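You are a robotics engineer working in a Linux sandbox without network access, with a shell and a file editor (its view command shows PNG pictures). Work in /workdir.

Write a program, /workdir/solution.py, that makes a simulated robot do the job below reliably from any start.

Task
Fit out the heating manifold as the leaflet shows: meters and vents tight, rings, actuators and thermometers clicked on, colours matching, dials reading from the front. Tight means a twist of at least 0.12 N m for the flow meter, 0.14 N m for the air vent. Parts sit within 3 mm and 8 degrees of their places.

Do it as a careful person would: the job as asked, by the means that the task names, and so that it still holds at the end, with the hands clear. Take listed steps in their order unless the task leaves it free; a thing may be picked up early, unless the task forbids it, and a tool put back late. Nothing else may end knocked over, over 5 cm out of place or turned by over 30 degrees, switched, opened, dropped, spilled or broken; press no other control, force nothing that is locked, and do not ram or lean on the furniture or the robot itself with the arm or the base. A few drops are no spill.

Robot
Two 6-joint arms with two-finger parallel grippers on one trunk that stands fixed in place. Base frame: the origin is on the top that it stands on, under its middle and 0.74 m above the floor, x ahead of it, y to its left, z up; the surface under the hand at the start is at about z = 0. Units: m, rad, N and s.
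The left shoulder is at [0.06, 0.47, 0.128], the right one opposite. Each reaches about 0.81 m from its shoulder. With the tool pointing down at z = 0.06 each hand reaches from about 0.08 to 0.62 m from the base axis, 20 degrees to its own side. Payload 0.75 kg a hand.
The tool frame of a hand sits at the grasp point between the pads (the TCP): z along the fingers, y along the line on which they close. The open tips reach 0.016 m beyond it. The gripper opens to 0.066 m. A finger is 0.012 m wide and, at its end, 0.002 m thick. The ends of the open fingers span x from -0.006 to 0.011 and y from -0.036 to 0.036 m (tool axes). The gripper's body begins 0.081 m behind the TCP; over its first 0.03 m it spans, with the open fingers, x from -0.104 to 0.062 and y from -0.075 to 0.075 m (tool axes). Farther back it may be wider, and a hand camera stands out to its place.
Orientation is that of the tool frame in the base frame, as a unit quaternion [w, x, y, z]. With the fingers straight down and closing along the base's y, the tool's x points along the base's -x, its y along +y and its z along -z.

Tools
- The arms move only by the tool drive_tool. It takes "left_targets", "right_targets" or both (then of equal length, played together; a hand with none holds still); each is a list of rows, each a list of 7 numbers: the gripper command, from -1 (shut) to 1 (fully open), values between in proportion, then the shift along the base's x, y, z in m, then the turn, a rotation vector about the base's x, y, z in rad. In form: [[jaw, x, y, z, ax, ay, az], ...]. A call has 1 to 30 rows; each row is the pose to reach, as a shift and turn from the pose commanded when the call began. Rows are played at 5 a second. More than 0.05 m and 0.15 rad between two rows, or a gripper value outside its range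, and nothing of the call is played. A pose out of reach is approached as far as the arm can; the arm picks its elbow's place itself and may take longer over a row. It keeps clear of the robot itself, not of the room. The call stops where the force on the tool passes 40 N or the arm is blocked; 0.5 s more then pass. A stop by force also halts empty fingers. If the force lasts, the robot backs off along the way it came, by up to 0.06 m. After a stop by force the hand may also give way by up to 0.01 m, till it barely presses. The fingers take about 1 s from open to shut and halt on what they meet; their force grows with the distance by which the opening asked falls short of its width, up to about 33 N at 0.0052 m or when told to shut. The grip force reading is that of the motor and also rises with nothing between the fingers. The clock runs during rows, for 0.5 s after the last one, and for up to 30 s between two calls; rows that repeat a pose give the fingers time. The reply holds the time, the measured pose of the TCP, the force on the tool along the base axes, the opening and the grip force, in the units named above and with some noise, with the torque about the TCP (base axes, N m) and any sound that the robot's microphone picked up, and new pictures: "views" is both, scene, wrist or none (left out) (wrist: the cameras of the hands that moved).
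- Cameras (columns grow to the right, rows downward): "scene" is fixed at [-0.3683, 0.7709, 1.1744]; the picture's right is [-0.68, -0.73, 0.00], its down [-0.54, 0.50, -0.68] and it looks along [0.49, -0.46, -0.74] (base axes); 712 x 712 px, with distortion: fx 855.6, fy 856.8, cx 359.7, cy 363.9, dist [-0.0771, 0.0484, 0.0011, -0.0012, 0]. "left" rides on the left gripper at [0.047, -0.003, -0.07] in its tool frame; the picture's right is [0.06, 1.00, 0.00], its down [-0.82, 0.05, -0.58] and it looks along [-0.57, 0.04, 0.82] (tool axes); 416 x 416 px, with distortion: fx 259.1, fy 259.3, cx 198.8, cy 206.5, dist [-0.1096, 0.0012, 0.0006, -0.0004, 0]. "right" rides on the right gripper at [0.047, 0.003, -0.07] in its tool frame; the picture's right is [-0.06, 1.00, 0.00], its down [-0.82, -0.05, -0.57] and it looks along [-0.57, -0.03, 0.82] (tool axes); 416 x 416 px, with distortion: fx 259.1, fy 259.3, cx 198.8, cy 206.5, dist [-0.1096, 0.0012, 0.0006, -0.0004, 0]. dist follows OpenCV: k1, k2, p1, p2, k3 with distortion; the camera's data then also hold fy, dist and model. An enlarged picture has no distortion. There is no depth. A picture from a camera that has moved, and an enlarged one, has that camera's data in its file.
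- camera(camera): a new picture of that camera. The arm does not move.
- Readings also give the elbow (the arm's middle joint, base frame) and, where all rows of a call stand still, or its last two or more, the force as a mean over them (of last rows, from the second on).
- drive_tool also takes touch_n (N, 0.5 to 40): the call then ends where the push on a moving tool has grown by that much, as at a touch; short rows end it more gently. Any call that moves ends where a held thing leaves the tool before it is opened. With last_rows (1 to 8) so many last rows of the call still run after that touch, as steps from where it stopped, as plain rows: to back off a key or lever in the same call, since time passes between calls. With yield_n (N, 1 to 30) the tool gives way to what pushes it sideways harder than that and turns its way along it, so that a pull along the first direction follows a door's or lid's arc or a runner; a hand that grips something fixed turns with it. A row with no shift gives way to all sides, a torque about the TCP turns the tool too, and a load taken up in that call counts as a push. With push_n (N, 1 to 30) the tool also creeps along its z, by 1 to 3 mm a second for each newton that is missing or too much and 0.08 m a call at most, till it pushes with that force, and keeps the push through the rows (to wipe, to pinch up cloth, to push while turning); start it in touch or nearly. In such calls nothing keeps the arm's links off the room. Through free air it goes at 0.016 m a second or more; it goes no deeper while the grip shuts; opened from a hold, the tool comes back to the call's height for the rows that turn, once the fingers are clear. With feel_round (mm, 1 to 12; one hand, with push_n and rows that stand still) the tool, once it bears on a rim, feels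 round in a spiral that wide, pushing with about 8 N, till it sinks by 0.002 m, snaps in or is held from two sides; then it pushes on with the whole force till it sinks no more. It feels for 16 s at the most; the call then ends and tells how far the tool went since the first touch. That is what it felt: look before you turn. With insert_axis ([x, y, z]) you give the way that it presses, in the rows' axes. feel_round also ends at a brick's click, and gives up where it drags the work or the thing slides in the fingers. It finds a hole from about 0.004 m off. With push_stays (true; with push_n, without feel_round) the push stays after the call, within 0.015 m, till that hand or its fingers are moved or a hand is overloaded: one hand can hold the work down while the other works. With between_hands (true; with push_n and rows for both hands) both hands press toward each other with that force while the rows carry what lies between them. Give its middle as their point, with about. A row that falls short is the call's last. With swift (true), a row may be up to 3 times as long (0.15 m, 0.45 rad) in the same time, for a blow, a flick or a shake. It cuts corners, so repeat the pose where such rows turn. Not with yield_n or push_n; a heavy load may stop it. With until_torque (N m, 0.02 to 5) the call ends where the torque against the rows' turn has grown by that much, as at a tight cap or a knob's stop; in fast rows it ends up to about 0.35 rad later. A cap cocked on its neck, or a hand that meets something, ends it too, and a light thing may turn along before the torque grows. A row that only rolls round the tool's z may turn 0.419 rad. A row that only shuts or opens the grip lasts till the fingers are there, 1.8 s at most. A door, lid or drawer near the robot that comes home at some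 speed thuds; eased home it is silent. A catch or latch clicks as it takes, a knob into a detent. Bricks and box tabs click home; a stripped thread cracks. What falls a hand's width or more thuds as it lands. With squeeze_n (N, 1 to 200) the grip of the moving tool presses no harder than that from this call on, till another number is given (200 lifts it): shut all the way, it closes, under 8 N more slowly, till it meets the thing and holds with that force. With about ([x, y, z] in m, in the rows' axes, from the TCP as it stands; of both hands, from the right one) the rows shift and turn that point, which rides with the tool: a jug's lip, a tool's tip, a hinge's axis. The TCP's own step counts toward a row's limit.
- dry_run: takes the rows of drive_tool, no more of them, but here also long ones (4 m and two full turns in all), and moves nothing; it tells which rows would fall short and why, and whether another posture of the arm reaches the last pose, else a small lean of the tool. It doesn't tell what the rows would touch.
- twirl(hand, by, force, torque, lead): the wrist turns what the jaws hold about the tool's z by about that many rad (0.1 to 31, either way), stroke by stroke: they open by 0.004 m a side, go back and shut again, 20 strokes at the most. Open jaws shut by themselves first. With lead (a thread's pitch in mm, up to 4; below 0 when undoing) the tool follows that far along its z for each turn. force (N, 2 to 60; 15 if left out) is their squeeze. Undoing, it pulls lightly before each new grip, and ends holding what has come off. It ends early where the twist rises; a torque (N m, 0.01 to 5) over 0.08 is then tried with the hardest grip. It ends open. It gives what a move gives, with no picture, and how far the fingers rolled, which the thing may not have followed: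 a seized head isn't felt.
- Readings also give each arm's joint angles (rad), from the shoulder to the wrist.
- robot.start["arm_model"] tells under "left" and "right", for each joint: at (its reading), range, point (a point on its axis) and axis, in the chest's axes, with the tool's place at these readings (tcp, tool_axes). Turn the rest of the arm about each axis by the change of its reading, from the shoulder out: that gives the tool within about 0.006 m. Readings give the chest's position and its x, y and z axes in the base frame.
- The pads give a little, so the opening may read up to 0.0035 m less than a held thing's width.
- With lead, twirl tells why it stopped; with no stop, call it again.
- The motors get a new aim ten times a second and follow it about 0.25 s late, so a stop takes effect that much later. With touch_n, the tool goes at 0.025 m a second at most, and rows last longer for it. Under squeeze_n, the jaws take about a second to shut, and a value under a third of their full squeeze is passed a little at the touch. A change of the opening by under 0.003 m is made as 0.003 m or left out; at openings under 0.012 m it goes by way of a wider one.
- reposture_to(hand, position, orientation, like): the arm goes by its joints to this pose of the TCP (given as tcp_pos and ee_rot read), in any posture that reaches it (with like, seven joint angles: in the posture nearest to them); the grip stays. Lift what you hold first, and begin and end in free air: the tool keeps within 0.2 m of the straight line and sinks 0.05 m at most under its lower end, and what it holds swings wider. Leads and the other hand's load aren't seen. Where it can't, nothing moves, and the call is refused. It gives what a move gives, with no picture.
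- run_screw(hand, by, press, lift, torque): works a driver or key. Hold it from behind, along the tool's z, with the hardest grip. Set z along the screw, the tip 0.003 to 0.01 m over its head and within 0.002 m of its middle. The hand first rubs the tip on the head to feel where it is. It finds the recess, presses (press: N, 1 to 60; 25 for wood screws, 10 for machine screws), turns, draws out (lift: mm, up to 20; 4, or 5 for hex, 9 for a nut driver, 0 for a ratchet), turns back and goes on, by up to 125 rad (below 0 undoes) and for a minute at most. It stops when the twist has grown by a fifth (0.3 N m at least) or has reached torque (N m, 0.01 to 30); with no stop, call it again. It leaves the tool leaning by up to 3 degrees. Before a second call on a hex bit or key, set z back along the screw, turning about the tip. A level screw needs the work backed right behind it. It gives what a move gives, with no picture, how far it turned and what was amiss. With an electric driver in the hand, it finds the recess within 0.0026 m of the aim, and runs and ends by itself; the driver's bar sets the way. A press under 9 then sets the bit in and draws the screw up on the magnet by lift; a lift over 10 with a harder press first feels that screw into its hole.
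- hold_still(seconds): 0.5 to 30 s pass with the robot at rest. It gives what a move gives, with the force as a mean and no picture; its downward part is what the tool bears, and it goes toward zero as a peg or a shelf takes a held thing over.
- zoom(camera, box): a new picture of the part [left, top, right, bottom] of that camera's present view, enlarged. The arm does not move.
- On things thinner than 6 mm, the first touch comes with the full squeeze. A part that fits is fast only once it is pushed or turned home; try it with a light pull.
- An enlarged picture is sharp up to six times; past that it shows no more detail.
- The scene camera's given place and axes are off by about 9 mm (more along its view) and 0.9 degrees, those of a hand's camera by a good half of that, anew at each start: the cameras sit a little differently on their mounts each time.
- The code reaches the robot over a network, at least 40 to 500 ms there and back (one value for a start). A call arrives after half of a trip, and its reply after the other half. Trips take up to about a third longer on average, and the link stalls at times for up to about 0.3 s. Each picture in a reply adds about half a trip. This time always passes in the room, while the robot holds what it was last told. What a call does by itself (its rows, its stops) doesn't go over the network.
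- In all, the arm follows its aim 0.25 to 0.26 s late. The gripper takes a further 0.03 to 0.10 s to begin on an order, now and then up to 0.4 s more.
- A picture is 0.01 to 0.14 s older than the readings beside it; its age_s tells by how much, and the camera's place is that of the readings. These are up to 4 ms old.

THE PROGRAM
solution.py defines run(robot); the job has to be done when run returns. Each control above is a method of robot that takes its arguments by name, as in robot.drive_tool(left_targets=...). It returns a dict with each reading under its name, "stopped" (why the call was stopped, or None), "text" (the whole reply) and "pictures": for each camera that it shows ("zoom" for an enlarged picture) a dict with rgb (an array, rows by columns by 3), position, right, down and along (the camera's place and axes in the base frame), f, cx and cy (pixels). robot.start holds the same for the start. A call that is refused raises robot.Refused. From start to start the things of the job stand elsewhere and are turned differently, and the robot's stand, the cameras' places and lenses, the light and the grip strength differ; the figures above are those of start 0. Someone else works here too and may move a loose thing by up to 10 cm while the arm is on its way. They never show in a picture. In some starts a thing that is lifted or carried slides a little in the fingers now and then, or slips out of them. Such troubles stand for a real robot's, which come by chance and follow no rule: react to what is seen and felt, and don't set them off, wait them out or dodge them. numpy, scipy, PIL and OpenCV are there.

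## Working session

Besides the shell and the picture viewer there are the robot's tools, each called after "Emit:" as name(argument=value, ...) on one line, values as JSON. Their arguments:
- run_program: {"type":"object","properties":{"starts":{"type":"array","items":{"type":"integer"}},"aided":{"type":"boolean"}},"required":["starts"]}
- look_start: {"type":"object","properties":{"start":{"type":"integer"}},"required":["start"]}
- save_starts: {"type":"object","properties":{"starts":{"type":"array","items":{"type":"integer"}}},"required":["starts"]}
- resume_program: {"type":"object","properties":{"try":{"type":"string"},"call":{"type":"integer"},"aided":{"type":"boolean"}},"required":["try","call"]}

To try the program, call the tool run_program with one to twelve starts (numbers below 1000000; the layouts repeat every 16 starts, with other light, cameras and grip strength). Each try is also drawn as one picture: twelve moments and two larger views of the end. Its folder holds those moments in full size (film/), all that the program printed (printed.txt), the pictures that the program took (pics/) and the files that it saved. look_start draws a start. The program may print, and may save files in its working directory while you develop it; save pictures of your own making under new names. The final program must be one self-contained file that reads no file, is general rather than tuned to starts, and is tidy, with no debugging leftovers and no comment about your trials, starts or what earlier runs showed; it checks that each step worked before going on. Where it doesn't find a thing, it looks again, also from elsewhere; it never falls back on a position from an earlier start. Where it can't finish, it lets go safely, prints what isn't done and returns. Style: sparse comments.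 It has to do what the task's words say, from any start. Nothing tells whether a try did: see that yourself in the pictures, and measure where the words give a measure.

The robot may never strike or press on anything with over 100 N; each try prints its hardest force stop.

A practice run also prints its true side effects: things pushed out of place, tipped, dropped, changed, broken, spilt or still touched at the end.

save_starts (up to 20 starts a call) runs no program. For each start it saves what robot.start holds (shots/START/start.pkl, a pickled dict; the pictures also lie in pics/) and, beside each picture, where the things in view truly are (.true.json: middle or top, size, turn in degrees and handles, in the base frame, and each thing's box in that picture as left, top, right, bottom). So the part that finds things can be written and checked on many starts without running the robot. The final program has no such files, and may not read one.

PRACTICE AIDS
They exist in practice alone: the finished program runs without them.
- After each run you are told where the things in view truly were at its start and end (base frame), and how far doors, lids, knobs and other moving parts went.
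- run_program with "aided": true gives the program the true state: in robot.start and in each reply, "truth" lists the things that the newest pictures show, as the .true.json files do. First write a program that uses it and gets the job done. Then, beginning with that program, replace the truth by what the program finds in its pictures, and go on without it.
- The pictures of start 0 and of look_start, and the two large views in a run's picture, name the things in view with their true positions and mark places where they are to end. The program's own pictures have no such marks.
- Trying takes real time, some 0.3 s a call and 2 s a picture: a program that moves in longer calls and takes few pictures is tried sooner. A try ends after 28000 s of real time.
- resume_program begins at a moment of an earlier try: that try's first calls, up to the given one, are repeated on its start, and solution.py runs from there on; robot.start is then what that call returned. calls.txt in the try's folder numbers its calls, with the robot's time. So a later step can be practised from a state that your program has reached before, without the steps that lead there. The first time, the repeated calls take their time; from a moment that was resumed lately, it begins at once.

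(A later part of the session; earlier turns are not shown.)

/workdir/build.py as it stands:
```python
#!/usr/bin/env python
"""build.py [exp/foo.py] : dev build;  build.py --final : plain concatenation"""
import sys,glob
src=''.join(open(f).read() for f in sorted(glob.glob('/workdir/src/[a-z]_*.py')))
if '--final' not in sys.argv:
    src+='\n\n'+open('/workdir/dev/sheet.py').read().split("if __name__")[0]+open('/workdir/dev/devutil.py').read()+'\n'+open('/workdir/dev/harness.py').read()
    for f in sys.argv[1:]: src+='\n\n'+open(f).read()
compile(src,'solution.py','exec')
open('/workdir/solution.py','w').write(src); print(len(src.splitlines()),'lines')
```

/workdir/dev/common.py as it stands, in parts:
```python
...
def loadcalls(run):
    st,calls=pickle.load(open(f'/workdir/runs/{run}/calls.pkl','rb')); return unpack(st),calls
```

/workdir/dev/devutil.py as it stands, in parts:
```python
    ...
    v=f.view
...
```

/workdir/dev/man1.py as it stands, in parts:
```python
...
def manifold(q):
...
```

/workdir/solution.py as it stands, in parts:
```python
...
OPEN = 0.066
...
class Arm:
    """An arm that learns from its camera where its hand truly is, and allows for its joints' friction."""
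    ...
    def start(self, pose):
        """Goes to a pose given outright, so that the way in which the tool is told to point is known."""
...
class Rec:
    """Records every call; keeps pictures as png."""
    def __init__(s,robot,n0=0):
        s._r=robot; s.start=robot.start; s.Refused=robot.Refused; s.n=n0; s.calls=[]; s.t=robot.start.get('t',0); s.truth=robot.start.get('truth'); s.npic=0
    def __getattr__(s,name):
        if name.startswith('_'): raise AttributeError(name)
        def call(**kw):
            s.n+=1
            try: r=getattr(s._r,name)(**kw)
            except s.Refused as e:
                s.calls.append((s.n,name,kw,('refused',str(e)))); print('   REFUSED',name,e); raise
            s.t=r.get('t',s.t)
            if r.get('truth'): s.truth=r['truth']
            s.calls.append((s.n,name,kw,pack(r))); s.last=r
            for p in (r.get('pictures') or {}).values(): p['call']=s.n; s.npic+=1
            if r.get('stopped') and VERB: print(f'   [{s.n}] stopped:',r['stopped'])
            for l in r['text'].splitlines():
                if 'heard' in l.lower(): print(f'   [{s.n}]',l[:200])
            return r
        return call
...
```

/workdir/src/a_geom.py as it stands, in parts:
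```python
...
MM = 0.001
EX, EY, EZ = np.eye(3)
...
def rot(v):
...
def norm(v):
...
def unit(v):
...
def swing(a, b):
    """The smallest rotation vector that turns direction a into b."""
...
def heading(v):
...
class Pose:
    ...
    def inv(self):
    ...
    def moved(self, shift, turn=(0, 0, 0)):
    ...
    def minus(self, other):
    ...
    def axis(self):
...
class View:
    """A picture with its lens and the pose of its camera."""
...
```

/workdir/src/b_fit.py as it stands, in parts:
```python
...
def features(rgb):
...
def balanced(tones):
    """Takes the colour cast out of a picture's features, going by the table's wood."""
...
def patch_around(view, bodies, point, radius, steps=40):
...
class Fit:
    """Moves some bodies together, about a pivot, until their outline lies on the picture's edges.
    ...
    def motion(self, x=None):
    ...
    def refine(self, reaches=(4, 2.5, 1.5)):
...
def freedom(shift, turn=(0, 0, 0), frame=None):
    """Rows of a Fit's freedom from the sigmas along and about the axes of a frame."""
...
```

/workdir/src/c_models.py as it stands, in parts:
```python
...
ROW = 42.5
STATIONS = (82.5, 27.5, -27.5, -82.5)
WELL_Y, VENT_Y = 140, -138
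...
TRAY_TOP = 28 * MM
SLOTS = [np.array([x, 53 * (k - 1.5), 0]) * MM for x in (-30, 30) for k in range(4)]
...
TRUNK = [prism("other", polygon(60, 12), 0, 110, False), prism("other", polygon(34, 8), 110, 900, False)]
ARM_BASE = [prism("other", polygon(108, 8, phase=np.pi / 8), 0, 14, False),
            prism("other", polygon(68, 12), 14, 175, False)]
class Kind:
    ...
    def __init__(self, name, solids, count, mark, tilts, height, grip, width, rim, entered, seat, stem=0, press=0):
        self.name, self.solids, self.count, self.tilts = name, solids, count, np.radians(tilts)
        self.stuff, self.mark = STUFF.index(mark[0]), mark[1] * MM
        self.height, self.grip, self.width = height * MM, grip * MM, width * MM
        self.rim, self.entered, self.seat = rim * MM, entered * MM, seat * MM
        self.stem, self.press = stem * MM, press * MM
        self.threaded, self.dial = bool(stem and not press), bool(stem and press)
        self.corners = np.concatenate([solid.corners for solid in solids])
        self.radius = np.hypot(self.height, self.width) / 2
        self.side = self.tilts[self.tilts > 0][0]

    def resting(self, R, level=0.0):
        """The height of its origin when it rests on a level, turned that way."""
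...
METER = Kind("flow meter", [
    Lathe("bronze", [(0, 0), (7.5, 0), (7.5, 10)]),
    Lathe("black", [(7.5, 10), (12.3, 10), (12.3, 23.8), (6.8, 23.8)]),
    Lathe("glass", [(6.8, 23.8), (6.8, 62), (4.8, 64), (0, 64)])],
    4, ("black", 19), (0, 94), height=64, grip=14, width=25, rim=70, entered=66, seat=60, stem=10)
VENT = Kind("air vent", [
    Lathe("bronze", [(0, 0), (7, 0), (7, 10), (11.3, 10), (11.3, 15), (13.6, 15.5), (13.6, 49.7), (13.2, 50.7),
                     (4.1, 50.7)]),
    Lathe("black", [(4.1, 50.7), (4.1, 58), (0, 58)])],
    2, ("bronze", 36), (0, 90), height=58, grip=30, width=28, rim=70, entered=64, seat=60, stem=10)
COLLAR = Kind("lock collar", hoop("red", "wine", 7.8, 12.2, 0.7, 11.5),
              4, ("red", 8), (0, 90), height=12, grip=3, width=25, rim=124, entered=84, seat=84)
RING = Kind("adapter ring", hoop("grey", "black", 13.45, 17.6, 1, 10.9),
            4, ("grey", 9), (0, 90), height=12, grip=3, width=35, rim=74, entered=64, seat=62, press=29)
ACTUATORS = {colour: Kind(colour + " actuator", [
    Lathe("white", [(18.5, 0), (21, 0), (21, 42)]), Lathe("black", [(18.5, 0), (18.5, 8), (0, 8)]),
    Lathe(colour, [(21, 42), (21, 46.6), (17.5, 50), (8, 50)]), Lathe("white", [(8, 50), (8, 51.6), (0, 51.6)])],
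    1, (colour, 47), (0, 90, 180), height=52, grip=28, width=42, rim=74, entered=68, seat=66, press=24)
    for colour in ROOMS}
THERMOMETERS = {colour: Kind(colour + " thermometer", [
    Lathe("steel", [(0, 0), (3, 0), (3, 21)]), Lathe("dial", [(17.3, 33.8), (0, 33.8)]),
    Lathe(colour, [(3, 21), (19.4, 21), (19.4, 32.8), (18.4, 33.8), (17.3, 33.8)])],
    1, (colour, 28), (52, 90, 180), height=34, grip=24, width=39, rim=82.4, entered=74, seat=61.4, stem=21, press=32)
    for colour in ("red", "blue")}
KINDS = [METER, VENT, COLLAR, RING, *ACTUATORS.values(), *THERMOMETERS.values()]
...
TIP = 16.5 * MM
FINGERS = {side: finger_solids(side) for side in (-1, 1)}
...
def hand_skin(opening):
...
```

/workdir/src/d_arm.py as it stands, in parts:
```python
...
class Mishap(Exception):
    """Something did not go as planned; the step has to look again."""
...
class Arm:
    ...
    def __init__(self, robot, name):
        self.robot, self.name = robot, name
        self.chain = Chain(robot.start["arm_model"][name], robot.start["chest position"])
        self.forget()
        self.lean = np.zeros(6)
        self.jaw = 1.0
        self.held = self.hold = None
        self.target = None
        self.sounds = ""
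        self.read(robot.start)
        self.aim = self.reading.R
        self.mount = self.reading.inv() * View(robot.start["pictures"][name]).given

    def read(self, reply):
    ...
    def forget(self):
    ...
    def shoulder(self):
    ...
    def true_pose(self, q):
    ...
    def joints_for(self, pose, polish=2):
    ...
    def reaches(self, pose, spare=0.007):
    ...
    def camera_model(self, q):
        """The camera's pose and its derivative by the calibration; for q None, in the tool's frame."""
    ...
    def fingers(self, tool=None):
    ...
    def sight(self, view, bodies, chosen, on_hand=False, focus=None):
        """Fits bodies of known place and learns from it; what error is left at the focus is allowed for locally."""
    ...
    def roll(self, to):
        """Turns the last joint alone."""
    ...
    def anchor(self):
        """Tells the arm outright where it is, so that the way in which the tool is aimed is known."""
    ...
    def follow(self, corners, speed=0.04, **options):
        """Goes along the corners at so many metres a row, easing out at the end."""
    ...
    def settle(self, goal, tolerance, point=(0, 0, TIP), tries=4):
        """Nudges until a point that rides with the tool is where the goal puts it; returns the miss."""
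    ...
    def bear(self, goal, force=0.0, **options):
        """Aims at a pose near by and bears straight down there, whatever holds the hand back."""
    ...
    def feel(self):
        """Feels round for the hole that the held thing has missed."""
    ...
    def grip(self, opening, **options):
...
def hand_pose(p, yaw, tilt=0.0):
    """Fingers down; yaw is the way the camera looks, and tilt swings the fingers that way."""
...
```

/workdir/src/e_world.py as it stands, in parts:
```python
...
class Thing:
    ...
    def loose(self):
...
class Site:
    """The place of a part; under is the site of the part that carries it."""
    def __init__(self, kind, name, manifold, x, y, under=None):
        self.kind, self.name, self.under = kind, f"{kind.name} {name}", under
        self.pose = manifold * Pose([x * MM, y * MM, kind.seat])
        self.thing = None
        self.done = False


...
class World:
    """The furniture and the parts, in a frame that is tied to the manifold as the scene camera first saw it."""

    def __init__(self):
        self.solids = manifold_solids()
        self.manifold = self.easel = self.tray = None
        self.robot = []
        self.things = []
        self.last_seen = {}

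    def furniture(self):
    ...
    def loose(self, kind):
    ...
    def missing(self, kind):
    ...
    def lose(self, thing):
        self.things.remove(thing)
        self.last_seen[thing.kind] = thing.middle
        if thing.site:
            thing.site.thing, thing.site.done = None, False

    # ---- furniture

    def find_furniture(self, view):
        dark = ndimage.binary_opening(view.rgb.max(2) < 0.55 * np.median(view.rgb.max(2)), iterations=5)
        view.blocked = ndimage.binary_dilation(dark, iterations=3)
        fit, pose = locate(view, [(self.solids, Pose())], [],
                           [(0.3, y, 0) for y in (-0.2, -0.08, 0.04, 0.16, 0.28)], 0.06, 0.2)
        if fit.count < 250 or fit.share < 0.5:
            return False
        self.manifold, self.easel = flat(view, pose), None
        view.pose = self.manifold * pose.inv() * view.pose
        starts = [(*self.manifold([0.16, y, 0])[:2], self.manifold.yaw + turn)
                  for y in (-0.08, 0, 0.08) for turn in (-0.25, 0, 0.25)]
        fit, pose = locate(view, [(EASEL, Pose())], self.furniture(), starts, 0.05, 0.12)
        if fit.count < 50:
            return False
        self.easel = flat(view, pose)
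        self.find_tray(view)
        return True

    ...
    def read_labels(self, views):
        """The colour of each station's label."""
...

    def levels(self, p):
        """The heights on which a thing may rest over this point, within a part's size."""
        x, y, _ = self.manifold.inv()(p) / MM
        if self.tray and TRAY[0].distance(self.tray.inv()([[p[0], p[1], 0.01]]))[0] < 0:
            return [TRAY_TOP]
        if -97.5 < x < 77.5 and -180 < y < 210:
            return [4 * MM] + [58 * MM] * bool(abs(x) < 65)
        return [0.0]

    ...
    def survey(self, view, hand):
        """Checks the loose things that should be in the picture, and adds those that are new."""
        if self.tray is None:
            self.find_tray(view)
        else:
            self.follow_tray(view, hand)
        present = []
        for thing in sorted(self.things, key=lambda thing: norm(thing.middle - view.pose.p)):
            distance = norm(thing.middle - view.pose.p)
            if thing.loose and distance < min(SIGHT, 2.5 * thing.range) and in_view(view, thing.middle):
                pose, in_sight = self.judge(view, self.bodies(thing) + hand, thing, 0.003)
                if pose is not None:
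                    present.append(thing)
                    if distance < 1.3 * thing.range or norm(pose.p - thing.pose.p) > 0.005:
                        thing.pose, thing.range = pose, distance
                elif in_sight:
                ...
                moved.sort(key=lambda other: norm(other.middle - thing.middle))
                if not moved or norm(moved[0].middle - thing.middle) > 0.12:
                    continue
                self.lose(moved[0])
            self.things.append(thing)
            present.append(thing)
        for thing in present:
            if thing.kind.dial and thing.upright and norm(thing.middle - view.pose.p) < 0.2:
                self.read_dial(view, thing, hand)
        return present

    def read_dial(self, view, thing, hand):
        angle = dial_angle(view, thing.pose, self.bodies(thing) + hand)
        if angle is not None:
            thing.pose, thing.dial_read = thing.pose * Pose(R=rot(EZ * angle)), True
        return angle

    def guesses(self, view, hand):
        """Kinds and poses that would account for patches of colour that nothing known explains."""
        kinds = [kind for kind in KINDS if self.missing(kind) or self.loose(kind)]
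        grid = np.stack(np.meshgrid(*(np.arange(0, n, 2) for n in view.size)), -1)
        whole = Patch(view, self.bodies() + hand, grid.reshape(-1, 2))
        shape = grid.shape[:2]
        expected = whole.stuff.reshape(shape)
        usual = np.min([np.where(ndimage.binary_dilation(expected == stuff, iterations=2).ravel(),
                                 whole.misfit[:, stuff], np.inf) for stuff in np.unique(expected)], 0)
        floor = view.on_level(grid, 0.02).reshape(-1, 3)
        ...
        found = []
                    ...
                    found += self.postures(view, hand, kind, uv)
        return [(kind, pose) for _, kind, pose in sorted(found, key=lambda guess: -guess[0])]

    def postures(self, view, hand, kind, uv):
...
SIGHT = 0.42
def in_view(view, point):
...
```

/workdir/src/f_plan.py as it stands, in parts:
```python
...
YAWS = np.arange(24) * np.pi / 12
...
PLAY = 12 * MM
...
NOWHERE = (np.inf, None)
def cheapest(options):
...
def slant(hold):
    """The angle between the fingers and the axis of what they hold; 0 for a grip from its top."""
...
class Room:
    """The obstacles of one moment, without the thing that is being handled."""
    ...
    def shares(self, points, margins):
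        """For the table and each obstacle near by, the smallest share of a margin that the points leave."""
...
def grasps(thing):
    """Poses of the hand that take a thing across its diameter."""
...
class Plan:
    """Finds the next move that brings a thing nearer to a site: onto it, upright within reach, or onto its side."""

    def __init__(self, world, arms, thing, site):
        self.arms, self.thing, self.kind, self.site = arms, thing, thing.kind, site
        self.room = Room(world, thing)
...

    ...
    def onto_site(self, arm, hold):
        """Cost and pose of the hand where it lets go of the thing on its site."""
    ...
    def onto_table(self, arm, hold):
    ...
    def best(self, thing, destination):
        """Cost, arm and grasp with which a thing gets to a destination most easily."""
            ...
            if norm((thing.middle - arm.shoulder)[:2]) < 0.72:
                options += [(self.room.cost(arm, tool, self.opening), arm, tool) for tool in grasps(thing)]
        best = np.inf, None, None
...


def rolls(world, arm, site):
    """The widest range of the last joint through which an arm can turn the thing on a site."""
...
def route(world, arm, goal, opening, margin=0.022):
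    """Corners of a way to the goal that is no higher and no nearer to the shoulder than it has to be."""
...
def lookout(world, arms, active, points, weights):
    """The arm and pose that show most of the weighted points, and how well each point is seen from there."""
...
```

```bash
cd /workdir; cat > src/g_job.py <<'E'


# ---------------------------------------------------------------- the job

# Yaw of the hand against its arm, tilt, and distance of the pictures by which an arm is calibrated.
STUDIES = [(0, 0, 0.34), (0.7, -0.1, 0.3), (1.3, -0.35, 0.28), (0, 0.3, 0.36), (-0.7, -0.2, 0.28),
           (-1.3, -0.35, 0.28), (0, -0.3, 0.26)]
SQUEEZE_TO_TURN = 18
TIGHT = 0.17


class Job:
    def __init__(self, robot):
        self.robot = robot
        self.arms = [Arm(robot, name) for name in ("left", "right")]
        self.active = None
        self.world = World()

    def run(self):
        try:
            self.prepare()
        except (Mishap, self.robot.Refused) as trouble:
            print("Nothing is fitted:", trouble)
            return
        for site in self.world.sites:
            if site.under is None or site.under.done:
                self.fit(site)
        self.finish()

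    def finish(self):
        self.attempt(self.park, self.active) or self.attempt(self.park, self.active)
        for site in self.world.sites:
            if not site.done:
                print("Not done:", site.name)

    def attempt(self, step, *arguments):
        try:
            step(*arguments)
            return True
        except (Mishap, self.robot.Refused) as trouble:
            print("Trying again after:", trouble)
        try:
            self.recover(self.active)
        except (Mishap, self.robot.Refused) as trouble:
            print("Could not draw back:", trouble)
        return False

    def recover(self, arm):
        arm.bear(arm.pose)
        if arm.held and not self.grips(arm, arm.held.kind):
            arm.held.pose = arm.pose * arm.hold
            self.world.lose(arm.held)
            arm.held = None
        if not arm.held and arm.jaw < -0.99 and arm.width > 0.004:
            arm.grip(arm.width + PLAY)
        arm.follow([arm.pose.moved(EZ * np.clip(0.17 - arm.pose.p[2], 0.005, 0.05))], 0.01)
        arm.anchor()

    # ---- getting about and looking

    def travel(self, arm, goal, opening=None):
        if self.active not in (None, arm):
            self.park(self.active)
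        self.active = arm
        arm.follow(route(self.world, arm, goal, max(arm.width, opening or 0)), jaw=opening)

    def rest_pose(self, arm, azimuth=0.85):
        azimuth *= np.sign(arm.shoulder[1])
        return hand_pose(arm.shoulder * (1, 1, 0) + rot(EZ * azimuth) @ (0.27, 0, 0.25), azimuth)

    def park(self, arm):
        self.travel(arm, self.rest_pose(arm))

    def look(self, arm, site=None):
        view = arm.look()
        if arm.held:
            arm.held.pose = arm.pose * arm.hold
        arm.sight(view, self.world.bodies() + arm.fingers(), [0], focus=site and site.pose.p + EZ * 0.015)
        if arm.held:
            self.check_hold(arm, view)
        self.world.survey(view, arm.fingers())
        return view

    def prepare(self):
        world = self.world
        for arm in self.arms:
            arm.anchor()
            azimuth = heading(arm.pose.p - arm.shoulder) * np.sign(arm.shoulder[1])
            arm.follow([self.rest_pose(arm, azimuth), self.rest_pose(arm)], jaw=OPEN)
        for azimuth in (1.5, 0.2, None):
            if world.find_furniture(View(self.robot.camera(camera="scene")["pictures"]["scene"])):
                break
            if azimuth is None:
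                raise Mishap("the manifold or its leaflet was not found")
            for arm in self.arms:
                arm.follow([self.rest_pose(arm, azimuth)])
        views = [(view, arm) for arm in self.arms[::-1] for view in self.study(arm)]
        world.robot = [(TRUNK, Pose(np.mean([arm.shoulder for arm in self.arms], 0) * (1, 1, 0)))]
        world.robot += [(ARM_BASE, Pose(arm.shoulder * (1, 1, 0))) for arm in self.arms]
        world.lay_out(world.read_labels([view for view, _ in views]))
        for view, arm in views:
            world.survey(view, arm.fingers(arm.true_pose(view.q)))
        self.search(KINDS)

    def study(self, arm):
        """Calibrates an arm by pictures of its fingers and of the manifold."""
        world, room = self.world, Room(self.world)
        for aside in (0.06, 0.0, 0.12):
            target = world.manifold([-0.02, aside * np.sign(arm.shoulder[1]), 0.04])
            views = []
            arm.forget()
            for turn, tilt, distance in STUDIES:
                pose = hand_pose(target, heading(target - arm.shoulder) + turn, tilt)
                pose.p -= pose.R @ arm.mount([0, -0.25 * distance, distance])
                pose.p[2] = max(pose.p[2], 0.18)
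                margin = 0.03 if views else 0.07
                while norm((pose.p - arm.shoulder)[:2]) > 0.28 and not (
                        arm.reaches(pose, 0.02) and room.shares(pose(hand_skin(OPEN)), margin).min() > 0.99):
                    pose.p -= 0.01 * unit((pose.p - arm.shoulder) * (1, 1, 0))
                self.travel(arm, pose, OPEN)
                view = arm.look()
                if len(views) < 2:
                    arm.sight(view, arm.fingers(Pose()), [0, 1], on_hand=True)
                if arm.sight(view, world.furniture() + arm.fingers(), [0]):
                    views.append(view)
            if len(views) >= 5:
                for view in views:
                    view.pose = arm.camera_model(view.q)[0]
                return views
        raise Mishap(f"the {arm.name} hand's camera does not make out the manifold")

    def search(self, kinds):
        """Looks from one place after another until no thing of these kinds is missing."""
        world = self.world
        grid = np.stack(np.meshgrid(np.arange(-0.02, 0.66, 0.025), np.arange(-0.85, 0.9, 0.025), 0), -1).reshape(-1, 3)
        points = np.array([p + EZ * (level + 0.012) for p in grid for level in world.levels(p)])
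        weights = np.exp(-np.sum(((points - world.manifold.p) / (0.3, 0.55, 1)) ** 2, 1))
        for kind in kinds:
            if kind in world.last_seen:
                weights += 20 * np.exp(-np.sum((points - world.last_seen[kind])[:, :2] ** 2, 1) / 0.11 ** 2)
        for _ in range(36):
            if not any(world.missing(kind) for kind in kinds):
                return
            arm, tool, seen = lookout(world, self.arms, self.active, points, weights)
            weights *= 1 - 0.9 * seen
            if self.attempt(self.travel, arm, tool, OPEN):
                self.look(arm)

    # ---- one part

    def fit(self, site):
        mishaps = 0
        for _ in range(30):
            step = self.deliver if self.active.held else self.fasten if site.thing else self.fetch
            mishaps += not self.attempt(step, site, mishaps)
            if site.done or mishaps > 7:
                break
        for _ in range(3):
            if self.active.held:
                self.attempt(self.deliver, site, mishaps, True)

    def grips(self, arm, kind):
        return arm.jaw < -0.99 and -0.005 < arm.width - kind.width < 0.003

    def hover(self, tool, thing):
        top = thing.pose(thing.kind.corners)[:, 2].max()
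        return tool.moved(EZ * max(top + 0.014 - tool(hand_skin(0))[:, 2].min(), 0.025))

    def choose(self, site, mishaps):
        things = sorted(self.world.loose(site.kind), key=lambda thing: (not thing.upright, norm(thing.middle - site.pose.p)))
        plans = [Plan(self.world, self.arms, thing, site, mishaps) for thing in things]
        for direct in (True, False):
            for plan in plans:
                _, arm, grasp = plan.best(plan.thing, plan.onto_site if direct else plan.onto_table)
                if arm:
                    return plan.thing, arm, grasp
        for thing in things:
            self.world.lose(thing)
        raise Mishap(f"no {site.kind.name} can be taken")

    def fetch(self, site, mishaps):
        world, kind = self.world, site.kind
        if not world.loose(kind):
            self.search([kind])
            if site.thing:
                return
        thing, arm, grasp = self.choose(site, mishaps)
        before = thing.pose
        self.travel(arm, self.hover(grasp, thing), kind.width + 2 * PLAY)
        self.look(arm)
        if thing not in world.present:
            if thing in world.things:
                world.lose(thing)
            raise Mishap(f"the {kind.name} is not where it was seen")
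        if kind.dial and thing.upright and not thing.dial_read:
            raise Mishap("the dial could not be read")
        change = thing.pose.minus(before)
        if norm(change[:3]) > 0.01 or norm(change[3:]) > 0.3:
            return
        grasp = Pose(thing.pose.p, rot(swing(before.axis, thing.pose.axis)) @ before.R) * before.inv() * grasp
        if Room(world, thing).cost(arm, grasp, kind.width + PLAY) == np.inf:
            return
        arm.follow([self.hover(grasp, thing).moved(-0.008 * EZ), grasp.moved(0.006 * EZ)], 0.015, jaw=kind.width + PLAY)
        arm.settle(grasp.moved(0.005 * EZ), 0.002)
        arm.follow([grasp], 0.004)
        arm.settle(grasp, 0.0009)
        arm.grip(0, squeeze_n=200)
        if not self.grips(arm, kind):
            raise Mishap(f"the fingers did not close on the {kind.name}")
        arm.held, arm.hold, thing.held = thing, arm.pose.inv() * thing.pose, True
        arm.hold.p -= EY * arm.hold(EZ * kind.grip)[1]
        arm.follow([arm.pose.moved(EZ * (kind.stem + 0.012))], 0.01)

    def check_hold(self, arm, view):
        """Measures how the thing lies in the fingers; it may have slid."""
        thing, tool = arm.held, arm.pose
        thing.pose = tool * arm.hold
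        bodies, pivot = [thing.body] + self.world.bodies(thing) + arm.fingers(), tool(EZ * 0.01)
        snug = Fit(view, bodies, [0], pivot, freedom([0.0015, 0.0015, 0.0002], 0, thing.pose.R), 2.5).refine()
        slid = Fit(view, bodies, [0], pivot, freedom([0.004, 0.001, 0.004], [0.02, 0.12, 0], tool.R), 2.5)
        slid.search((7, 4), 800).refine()
        differs = (slid.motion() * thing.pose).minus(snug.motion() * thing.pose)
        fit = slid if slid.count > snug.count and (abs(differs[2]) > 0.002 or norm(differs[3:]) > 0.05) else snug
        if fit.count < 15 or fit.share < 0.4:
            return
        thing.pose = fit.motion() * thing.pose
        if thing.kind.dial:
            self.world.read_dial(view, thing, arm.fingers())
        arm.hold = tool.inv() * thing.pose

    def deliver(self, site, mishaps, set_aside=False):
        arm = self.active
        thing, kind, hold = arm.held, arm.held.kind, arm.hold
        plan = Plan(self.world, self.arms, thing, site, mishaps)
        cost, tool = NOWHERE if set_aside else plan.onto_site(arm, hold)
        direct = cost < np.inf
        if not direct:
            cost, tool = plan.onto_table(arm, hold)
            if cost == np.inf:
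                raise Mishap(f"there is no room to set the {kind.name} down")
        goal = tool * hold
        above = Pose([*goal.p[:2], kind.rim if direct else goal.p[2]], goal.R).moved(EZ * 0.016)
        self.travel(arm, above * hold.inv())
        self.look(arm, site if direct else None)
        if not self.grips(arm, kind):
            raise Mishap(f"the {kind.name} has left the fingers")
        change = arm.hold.minus(hold)
        if norm(change[:3]) > 0.005 or norm(change[3:]) > 0.12:
            return
        if direct:
            self.insert(arm, site, goal)
        else:
            self.set_down(arm, goal)

    def align(self, arm, pose, tolerance):
        """Brings the origin of the held thing to a pose just short of where it will touch."""
        tool = pose * arm.hold.inv()
        arm.follow([tool], 0.008)
        arm.settle(tool, tolerance, arm.hold.p, 6)

    def let_go(self, arm, pose):
        thing = arm.held
        arm.bear(arm.pose)
        arm.grip(thing.kind.width + PLAY)
        thing.pose, thing.held, thing.range, arm.held = pose, False, np.inf, None
        return thing

    def set_down(self, arm, goal):
        self.align(arm, goal.moved(EZ * 0.003), 0.0015)
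        arm.follow([goal.moved(EZ * -0.001) * arm.hold.inv()], 0.003, bearing=True)
        arm.bear(goal * arm.hold.inv(), 2)
        rests = arm.pose * arm.hold
        thing = self.let_go(arm, Pose([*rests.p[:2], goal.p[2]], goal.R))
        arm.follow([self.hover(arm.pose, thing)], 0.012)
        self.look(arm)

    def insert(self, arm, site, goal):
        kind = site.kind

        def tool_at(z):
            return Pose([*goal.p[:2], z], goal.R) * arm.hold.inv()

        def height():
            return (arm.pose * arm.hold).p[2]

        arm.sounds = ""
        self.align(arm, Pose([*goal.p[:2], kind.rim + 0.0025], goal.R), 0.0005)
        first = max(kind.entered, kind.rim - 0.009)
        arm.follow([tool_at(first)], 0.003, bearing=True)
        arm.bear(tool_at(first), 3)
        if height() > (kind.rim + first) / 2:
            arm.feel()
            if height() > (kind.rim + first) / 2 + 0.0005:
                raise Mishap(f"the {kind.name} caught on the rim")
        if kind.entered < first:
            arm.follow([tool_at(kind.entered)], 0.006, bearing=True)
            arm.bear(tool_at(kind.entered), 4)
            if height() > kind.entered + 0.004:
                raise Mishap(f"the {kind.name} stuck on its way")
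        if kind.press:
            self.press(arm, (12, 22, 30))
        site.thing = self.let_go(arm, Pose([*goal.p[:2], height()], goal.R))
        site.thing.site, site.clicked = site, "snap" in arm.sounds
        arm.follow([self.hover(arm.pose, site.thing)], 0.012)
        self.inspect(arm, site)

    def press(self, arm, forces):
        pose = arm.pose.moved(EZ * -0.002)
        for force in forces:
            if "snap" not in arm.sounds:
                arm.bear(Pose([*pose.p[:2], min(pose.p[2], arm.pose.p[2] - 0.002)], pose.R), force)

    def inspect(self, arm, site):
        """Checks that the site's thing is there, and measures how high it stands."""
        view = self.look(arm, site)
        if not self.world.check_site(view, site, arm.fingers()):
            raise Mishap(f"the {site.name} is not in its place")

    def fasten(self, site, mishaps):
        kind = site.kind
        if kind.threaded:
            self.screw(site)
        elif kind.press and not site.clicked:
            self.press_on_top(site, mishaps)
        if site.thing.pose.p[2] > kind.seat + 0.0025 and not site.clicked:
            site.thing.site = site.thing = None
            raise Mishap(f"the {site.name} stands too high")
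        site.done = True

    def press_on_top(self, site, mishaps):
        kind, thing = site.kind, site.thing
        room = Room(self.world, thing)
        options = []
        for arm, yaw, tilt in itertools.product(self.arms, YAWS, (0, 0.2, -0.2)):
            tool = hand_pose(thing.pose(EZ * kind.top), yaw, tilt)
            tool.p -= tool.R @ (3.6 * MM - 5 * MM * np.sign(tilt), 0, TIP)
            options.append((room.cost(arm, tool, kind.press) + 3 * abs(tilt) + (arm is not self.active), arm, tool))
        cost, arm, tool = cheapest(options)
        if cost == np.inf:
            raise Mishap(f"the {site.name} cannot be reached")
        self.travel(arm, tool.moved(EZ * 0.018), kind.press)
        self.look(arm, site)
        arm.sounds = ""
        arm.follow([tool.moved(EZ * 0.003)], 0.008)
        arm.settle(tool.moved(EZ * 0.0025), 0.0008)
        arm.follow([tool.moved(EZ * -0.001)], 0.003, bearing=True)
        self.press(arm, (15, 28, 34, 39, 44))
        site.clicked = "snap" in arm.sounds
        arm.bear(arm.pose)
        arm.follow([tool.moved(EZ * 0.02)], 0.01)
        arm.grip(kind.width + PLAY)
        self.inspect(arm, site)
        if not site.clicked and (mishaps < 2 or thing.pose.p[2] > kind.seat + 0.001):
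            raise Mishap(f"the {site.name} did not click")

    def screw(self, site):
        kind, thing = site.kind, site.thing
        angles, arm = max(((rolls(self.world, arm, site), arm) for arm in self.arms),
                          key=lambda option: len(option[0]) - 20 * norm(option[1].shoulder - site.pose.p))
        if len(angles) < 4:
            raise Mishap(f"the {site.name} cannot be turned")
        opening = kind.width + 9 * MM

        def grasp():
            p = np.r_[site.pose.p[:2], max(thing.pose.p[2], kind.seat) + kind.grip + 2 * MM + TIP]
            return hand_pose(p, heading(p - arm.shoulder) + angles[0])

        self.travel(arm, self.hover(grasp(), thing), opening)
        free = []
        for _ in range(int(90 / (angles[0] - angles[-1]))):
            self.inspect(arm, site)
            high = thing.pose.p[2] > kind.seat + 0.0025
            arm.follow([grasp()], 0.012)
            arm.settle(grasp(), 0.0009)
            arm.grip(0, squeeze_n=SQUEEZE_TO_TURN)
            if not self.grips(arm, kind):
                raise Mishap(f"the fingers did not close on the {site.name}")
            arm.bear(arm.pose.moved(EZ * -0.001 * high), 4 * high)
            tight, first = False, arm.q[5]
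            for angle in np.linspace(first, first - (angles[0] - angles[-1]), 3)[1:]:
                arm.roll(angle)
                twist = -arm.torque @ arm.reading.axis
                tight = twist > TIGHT + np.median(free or [0.13])
                if tight:
                    break
                free.append(twist)
            arm.bear(arm.pose)
            arm.grip(opening)
            if tight:
                arm.follow([self.hover(arm.pose, thing)], 0.012)
                return self.inspect(arm, site)
            arm.roll(first)
        raise Mishap(f"the {site.name} does not get tight")


def run(robot):
    Job(robot).run()
E
python - <<'E'
p='/workdir/src/e_world.py'; s=open(p).read()
s=s.replace("""        self.thing = None
        self.done = False
""","""        self.thing = None
        self.clicked = self.done = False
""")
s=s.replace("""        self.things = []
        self.last_seen = {}
""","""        self.things, self.sites, self.present = [], [], []
        self.last_seen = {}
""")
s=s.replace("""            thing.site.thing, thing.site.done = None, False
""","""            thing.site.thing, thing.site.clicked, thing.site.done = None, False, False
""")
s=s.replace('''    def levels(self, p):
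        """The heights on which a thing may rest over this point, within a part's size."""
''','''    def lay_out(self, rooms):
        """The sites in the leaflet's order."""
        def site(kind, name, x, y, under=None):
            self.sites.append(Site(kind, name, self.manifold, x, y, under))
            return self.sites[-1]

        stations = list(zip(rooms, STATIONS))
        meters = [(room, y, site(METER, "for " + room, ROW, y)) for room, y in stations[::-1]]
        site(VENT, "on the supply bar", ROW, VENT_Y)
        site(VENT, "on the return bar", -ROW, VENT_Y)
        for room, y, meter in meters:
            site(COLLAR, "for " + room, ROW, y, meter)
        rings = [(room, y, site(RING, "for " + room, -ROW, y)) for room, y in stations]
        for room, y, ring in rings:
            site(ACTUATORS[room], "on its valve", -ROW, y, ring)
        site(THERMOMETERS["red"], "on the supply bar", ROW, WELL_Y)
        site(THERMOMETERS["blue"], "on the return bar", -ROW, WELL_Y)

    def levels(self, p):
        """The heights on which a thing may rest over this point."""
''')
s=s.replace('''        present = []
        for thing in sorted''','''        present = self.present = []
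        for thing in sorted''')
s=s.replace('''                self.read_dial(view, thing, hand)
        return present
''','''                self.read_dial(view, thing, hand)

    def check_site(self, view, site, hand):
        """Measures how high the thing on a site stands; if it is not there, it is loose or lost."""
        thing, kind = site.thing, site.kind
        others = self.bodies(thing) + hand
        pose = Pose([*site.pose.p[:2], thing.pose.p[2]], thing.pose.R)
        fit = Fit(view, [(kind.solids, pose)] + others, [0], pose.p, freedom([0.0004, 0.0004, 0.003], [0.01, 0.01, 0]), 2.5)
        pose = fit.search((4,), 300).refine().motion() * pose
        gain = patch_around(view, others, thing.middle, kind.radius).gain((kind.solids, pose))[1]
        if fit.count >= 15 and fit.share > 0.5 and norm((pose.p - site.pose.p)[:2]) < 0.002:
            thing.pose = Pose([*site.pose.p[:2], pose.p[2]], thing.pose.R)
        elif not (site.clicked and gain > 0):
            thing.site = site.thing = None
            return False
        return True
''')
s=s.replace('''        return [(kind, pose) for _, kind, pose in sorted(found, key=lambda guess: -guess[0])]
''','''        found.sort(key=lambda guess: -guess[0])
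        stands = [(site.kind, Pose([*site.pose.p[:2], site.kind.entered])) for site in self.sites
                  if site.thing is None and site.kind in self.last_seen and (site.under is None or site.under.done)]
        stands += [(kind, self.tray * Pose(slot + EZ * (TRAY_TOP - kind.stem)))
                   for kind in kinds if kind.stem and self.tray for slot in SLOTS]
        return [(kind, pose) for kind, pose in stands if self.missing(kind) and in_view(view, pose.p)
                and norm(pose.p - view.pose.p) < SIGHT and whole.gain((kind.solids, pose))[1] > 0.5
                ] + [(kind, pose) for _, kind, pose in found]
''')
open(p,'w').write(s)
p='/workdir/src/f_plan.py'; s=open(p).read()
s=s.replace("""    def __init__(self, world, arms, thing, site):
        self.arms,""","""    def __init__(self, world, arms, thing, site, mishaps):
        self.whim = np.random.default_rng(mishaps).uniform(0, 0.4 * mishaps, 1000)
        self.arms,""")
s=s.replace("""options += [(self.room.cost(arm, tool, self.opening), arm, tool) for tool in grasps(thing)]""",
"""options += [(self.room.cost(arm, tool, self.opening) + whim, arm, tool)
                            for tool, whim in zip(grasps(thing), self.whim)]""")
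open(p,'w').write(s)
p='/workdir/src/c_models.py'; s=open(p).read()
s=s.replace("""        self.side = self.tilts[self.tilts > 0][0]
""","""        self.side = self.tilts[self.tilts > 0][0]
        self.top = self.corners[np.hypot(*self.corners[:, :2].T) > self.press / 2, 2].max()
""")
open(p,'w').write(s)
E
cat > dev/harness.py <<'E'
import os, sys, io, traceback, functools
class Rec:
    """Records every call; keeps pictures as png."""
    def __init__(s,robot,n0=0):
        s._r=robot; s.start=robot.start; s.Refused=robot.Refused; s.n=n0; s.calls=[]; s.t=robot.start.get('t',0); s.truth=robot.start.get('truth'); s.npic=0
    def __getattr__(s,name):
        if name.startswith('_'): raise AttributeError(name)
        def call(**kw):
            s.n+=1
            try: r=getattr(s._r,name)(**kw)
            except s.Refused as e:
                s.calls.append((s.n,name,kw,('refused',str(e)))); log('REFUSED',name,e); raise
            s.t=r.get('t',s.t)
            if r.get('truth'): s.truth=r['truth']
            s.calls.append((s.n,name,kw,{k:v for k,v in r.items() if k not in('pictures','arm_model')})); s.last=r
            for p in (r.get('pictures') or {}).values(): p['call']=s.n; s.npic+=1
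            if r.get('stopped'): log('STOPPED:',r['stopped'])
            if r.get('heard'): log('HEARD',r['heard'])
            return r
        return call
REC=None; LOG=[]; T0=time.time(); LOGF=None
def log(*a):
    line=(f'[{REC.n} {REC.t:.0f}s] ' if REC else '')+' '.join(str(x) for x in a)
    if LOGF: LOGF.write(line+'\n'); LOGF.flush()
    else: print(line)
def pack(r):
    r=dict(r)
    if r.get('pictures'):
        r['pictures']={k:{**p,'rgb':cv2.imencode('.png',np.asarray(p['rgb']),[cv2.IMWRITE_PNG_COMPRESSION,1])[1]} for k,p in r['pictures'].items()}
    return r
def unpack(r):
    r=dict(r)
    if r.get('pictures'): r['pictures']={k:{**p,'rgb':cv2.imdecode(p['rgb'],1)} for k,p in r['pictures'].items()}
    return r
def _consts():
    c={'kind:'+k.name:k for k in KINDS}
    c.update({n:globals()[n] for n in ('TRAY','EASEL','TRUNK','ARM_BASE')}); c.update({f'finger{s}':f for s,f in FINGERS.items()}); return c
class _P(pickle.Pickler):
    def __init__(s,h): super().__init__(h); s.ids={id(v):k for k,v in _consts().items()}
    def persistent_id(s,o):
        if isinstance(o,Rec) or type(o).__name__=='Replay': return 'robot'
        if isinstance(o,type) and globals().get(o.__name__) is o: return 'class:'+o.__name__
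        return s.ids.get(id(o))
def dump(o,f):
    with open(f,'wb') as h: _P(h).dump(o)
def load(f,robot=None):
    c=_consts()
    class _U(pickle.Unpickler):
        def persistent_load(s,i): return robot if i=='robot' else c[i] if i in c else globals()[i[6:]]
    return _U(open(f,'rb')).load()
def _vget(s):
    d={k:v for k,v in s.__dict__.items() if k not in('image','tones','rgb','blocked')}
    d['png']=cv2.imencode('.png',s.rgb,[cv2.IMWRITE_PNG_COMPRESSION,3])[1]; return d
def _vset(s,d):
    s.__dict__.update(d)
    if 'png' in d:
        s.rgb=cv2.imdecode(s.__dict__.pop('png'),1); s.image=s.rgb.astype(np.float32); s.blocked=np.zeros(s.rgb.shape[:2],bool)
        s.tones=balanced(features(cv2.GaussianBlur(s.image,(0,0),0.8)))
View.__getstate__=_vget; View.__setstate__=_vset
_vinit=View.__init__
def _v2(s,p): _vinit(s,p); s.call=p.get('call',0)
View.__init__=_v2
def P6(d): return np.round(d*U,1)
def mm(p): return np.round(np.asarray(p)*1000,1)
def wrapm(cls,name,before=None,after=None):
    f=getattr(cls,name) if isinstance(cls,type) else cls[name]
    @functools.wraps(f)
    def g(*a,**k):
        if before: before(*a,**k)
        t=time.process_time(); r=f(*a,**k); CPU[name]=CPU.get(name,0)+time.process_time()-t
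        if after: after(r,*a,**k)
        return r
    setattr(cls,name,g) if isinstance(cls,type) else cls.__setitem__(name,g)
CPU={}
def tdesc(t): return f'{t.kind.name}@{mm(t.pose.p)} tilt {np.degrees(np.arccos(np.clip(t.pose.axis[2],-1,1))):.0f}'
def hdesc(a,p): return f'{a.name[0].upper()} {mm(p.p)} yaw {np.degrees(p.yaw-np.pi)%360:.0f} tilt {np.degrees(np.arccos(np.clip(-p.axis[2],-1,1))):.0f} q {a.joints_for(p)[0].round(2)}'
def instrument():
    os.makedirs('v',exist_ok=True)
    def ck(job,site,*a):
        dump(job,f'ck_{REC.n}.pkl'); log('=====',site.name,f'real {time.time()-T0:.0f}')
    wrapm(Job,'fit',ck,lambda r,job,site: log('done' if site.done else 'NOT DONE',site.name))
    def step(job,f,*a):
        if f.__name__ in('fetch','deliver','fasten'): dump(job,f'ck_{REC.n}.pkl'); log('--',f.__name__)
    wrapm(Job,'attempt',step)
    wrapm(Job,'recover',lambda job,arm: log('MISHAP',sys.exc_info()[1] or LAST[0],'w',mm(arm.width),hdesc(arm,arm.pose)))
    LAST=[None]; mi=Mishap.__init__
    def m2(s,*a): mi(s,*a); LAST[0]=a
    Mishap.__init__=m2
    wrapm(Job,'choose',None,lambda r,*a: log('choose',tdesc(r[0]),hdesc(r[1],r[2])))
    wrapm(Job,'search',lambda job,kinds: log('search',[(k.name,job.world.missing(k)) for k in kinds if job.world.missing(k)]),
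          lambda r,job,kinds: log('searched, missing',[(k.name,job.world.missing(k)) for k in kinds if job.world.missing(k)]))
    S={}
    def s0(w,view,hand):
        S['t']=list(w.things); dump((w,view,hand),f'v/{view.call}.pkl')
    def s1(r,w,view,hand):
        for t in S['t']:
            if t not in w.things: log('   lost',tdesc(t),'view',view.call)
        for t in w.things:
            if t not in S['t']: log('   found',tdesc(t),'view',view.call,f'range {t.range:.2f}')
    wrapm(World,'survey',s0,s1); wrapm(World,'guesses'); wrapm(globals(),'route'); wrapm(globals(),'lookout'); wrapm(Arm,'way')
    wrapm(World,'find_furniture',None,lambda r,w,v: (log('furniture',r,[(mm(p.p)[:2],round(p.yaw,2)) for _,p in w.furniture()]),dump(v,'v/scene.pkl')))
    wrapm(World,'read_dial',None,lambda r,*a: log('   dial',r if r is None else round(np.degrees(r),1)))
    wrapm(World,'check_site',lambda w,view,site,hand: dump((w,view,hand,w.sites.index(site)),f'v/{view.call}s.pkl'),lambda r,w,v,site,hand: log('   site',r,site.thing and mm(site.thing.pose.p[2]),FITS[-1]))
    def sg0(a,view,*x,**k): S['cam']=a.camera_model(view.q)[0]
    def sg1(r,a,view,*x,**k):
        if r or len(a.sightings)<9: log('   sight',r,FITS[-1],'cam change',P6(view.pose.minus(S['cam'])),'local',mm(a.local))
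    wrapm(Arm,'sight',sg0,sg1)
    FITS=[]
    wrapm(Fit,'refine',None,lambda r,f,*a,**k: FITS.append(f'{f.count}/{f.share:.2f}') or FITS.__delitem__(slice(0,-5)))
    def h0(job,a,view): S['hold']=a.hold; dump((job.world,view,a),f'v/{view.call}h.pkl')
    wrapm(Job,'check_hold',h0,lambda r,job,a,view: log('   hold',FITS[-2:],'change',P6(a.hold.minus(S['hold'])),'slant',round(np.degrees(slant(a.hold)),1),'w',mm(a.width)))
    def st0(a,*x,**k): S['n']=REC.n
    wrapm(Arm,'settle',st0,lambda r,a,goal,tol,*x: log('   settle',mm(r),'of',mm(tol),'in',REC.n-S['n']))
    def b1(r,a,goal,force=0,**k):
        log('   bear',force,'miss',mm(a.pose.p-goal.p),'F',a.force,('origin z %.1f'%((a.pose*a.hold).p[2]*1000)) if a.held else '')
    wrapm(Arm,'bear',None,b1)
    wrapm(Arm,'feel',None,lambda r,a: log('   feel origin',mm((a.pose*a.hold).p)))
    wrapm(Arm,'roll',None,lambda r,a,to: log('   roll',round(to,1),'twist',round(-a.torque@a.reading.axis,2),'z',mm(a.pose.p[2]),'F',a.force) if a.jaw<-.99 else None)
    wrapm(Arm,'grip',None,lambda r,a,o,**k: log('   shut',mm(a.width)) if o==0 else None)
    wrapm(Job,'set_down',lambda job,a,goal: log('   set down',mm(goal.p),hdesc(a,goal*a.hold.inv())))
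    wrapm(Job,'insert',lambda job,a,site,goal: log('   insert',mm(goal.p),hdesc(a,goal*a.hold.inv())))
def devrun(robot,main,ck=None):
    global REC,LOGF
    REC=Rec(robot,int(ck.split('_')[-1][:-4]) if ck else 0); LOGF=open('log.txt','w'); instrument()
    try: main(load(ck,REC) if ck else Job(REC))
    except Exception: traceback.print_exc(file=sys.stdout); traceback.print_exc(file=LOGF)
    finally:
        pickle.dump((pack(robot.start),REC.calls),open('calls.pkl','wb'))
        log('cpu',{k:round(v) for k,v in CPU.items()})
        print(f'calls {REC.n} pics {REC.npic} sim {REC.t:.0f}s real {time.time()-T0:.0f}s cpu {time.process_time():.0f}s')
E
cat > exp/f1.py <<'E'
def main(job):
    job.prepare(); dump(job,f'ck_{REC.n}.pkl')
    log('things',[tdesc(t) for t in job.world.things])
def run(robot): devrun(robot,main)
E
python build.py exp/f1.py
```

```text
2089 lines
```

Emit:
run_program(starts=[0])

```text
start 0: the program ran to its end; ended at 177 s after 74 calls; force stops 0; side effects: none; picture: runs/019_start0/film.png
truly, at the start (base frame, m): lock collar middle [0.21, 0.491, 0.006], turned 7.0 degrees; lock collar middle [0.506, 0.5, 0.006], turned 38.0 degrees; lock collar middle [0.073, 0.188, 0.006], turned 140.0 degrees; lock collar middle [0.163, 0.338, 0.006], turned -123.0 degrees; flow meter middle [0.337, 0.561, 0.05], turned -77.0 degrees; valve adapter ring middle [0.129, -0.108, 0.006], turned -89.0 degrees; yellow actuator middle [0.168, -0.322, 0.021], turned -29.0 degrees; flow meter middle [0.349, 0.509, 0.05], turned -77.0 degrees; valve adapter ring middle [0.177, -0.246, 0.006], turned -111.0 degrees; green actuator middle [0.405, -0.174, 0.026], turned -85.0 degrees; flow meter middle [0.36, 0.457, 0.05],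 turned -77.0 degrees; valve adapter ring middle [0.328, -0.179, 0.006], turned -124.0 degrees; orange actuator middle [0.446, -0.318, 0.026], turned -118.0 degrees; flow meter middle [0.372, 0.406, 0.05], turned -77.0 degrees; valve adapter ring middle [0.25, -0.255, 0.006], turned -63.0 degrees; purple actuator middle [0.47, -0.181, 0.026], turned -75.0 degrees
truly, at the end (base frame, m): lock collar middle [0.21, 0.491, 0.006], turned 7.0 degrees; lock collar middle [0.506, 0.5, 0.006], turned 38.0 degrees; lock collar middle [0.073, 0.188, 0.006], turned 140.0 degrees; lock collar middle [0.163, 0.338, 0.006], turned -123.0 degrees; flow meter middle [0.337, 0.561, 0.05], turned -77.0 degrees; valve adapter ring middle [0.129, -0.108, 0.006], turned -89.0 degrees; yellow actuator middle [0.168, -0.322, 0.021], turned -29.0 degrees; flow meter middle [0.349, 0.509, 0.05], turned -77.0 degrees; valve adapter ring middle [0.177, -0.246, 0.006], turned -111.0 degrees; green actuator middle [0.405, -0.174, 0.026], turned -85.0 degrees; flow meter middle [0.36, 0.457, 0.05], turned -77.0 degrees; valve adapter ring middle [0.328, -0.179, 0.006], turned -124.0 degrees; orange actuator middle [0.446, -0.318, 0.026], turned -118.0 degrees; valve adapter ring middle [0.25, -0.255, 0.006], turned -63.0 degrees; purple actuator middle [0.47, -0.181, 0.026], turned -75.0 degrees; air vent middle [0.278, 0.547, 0.047], turned -77.0 degrees
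solution.py:1260: RuntimeWarning: Mean of empty slice.
  uv = grid.reshape(-1, 2)[blob].mean(0)
  ret = um.true_divide(
calls 74 pics 42 sim 176s real 167s cpu 48s
```

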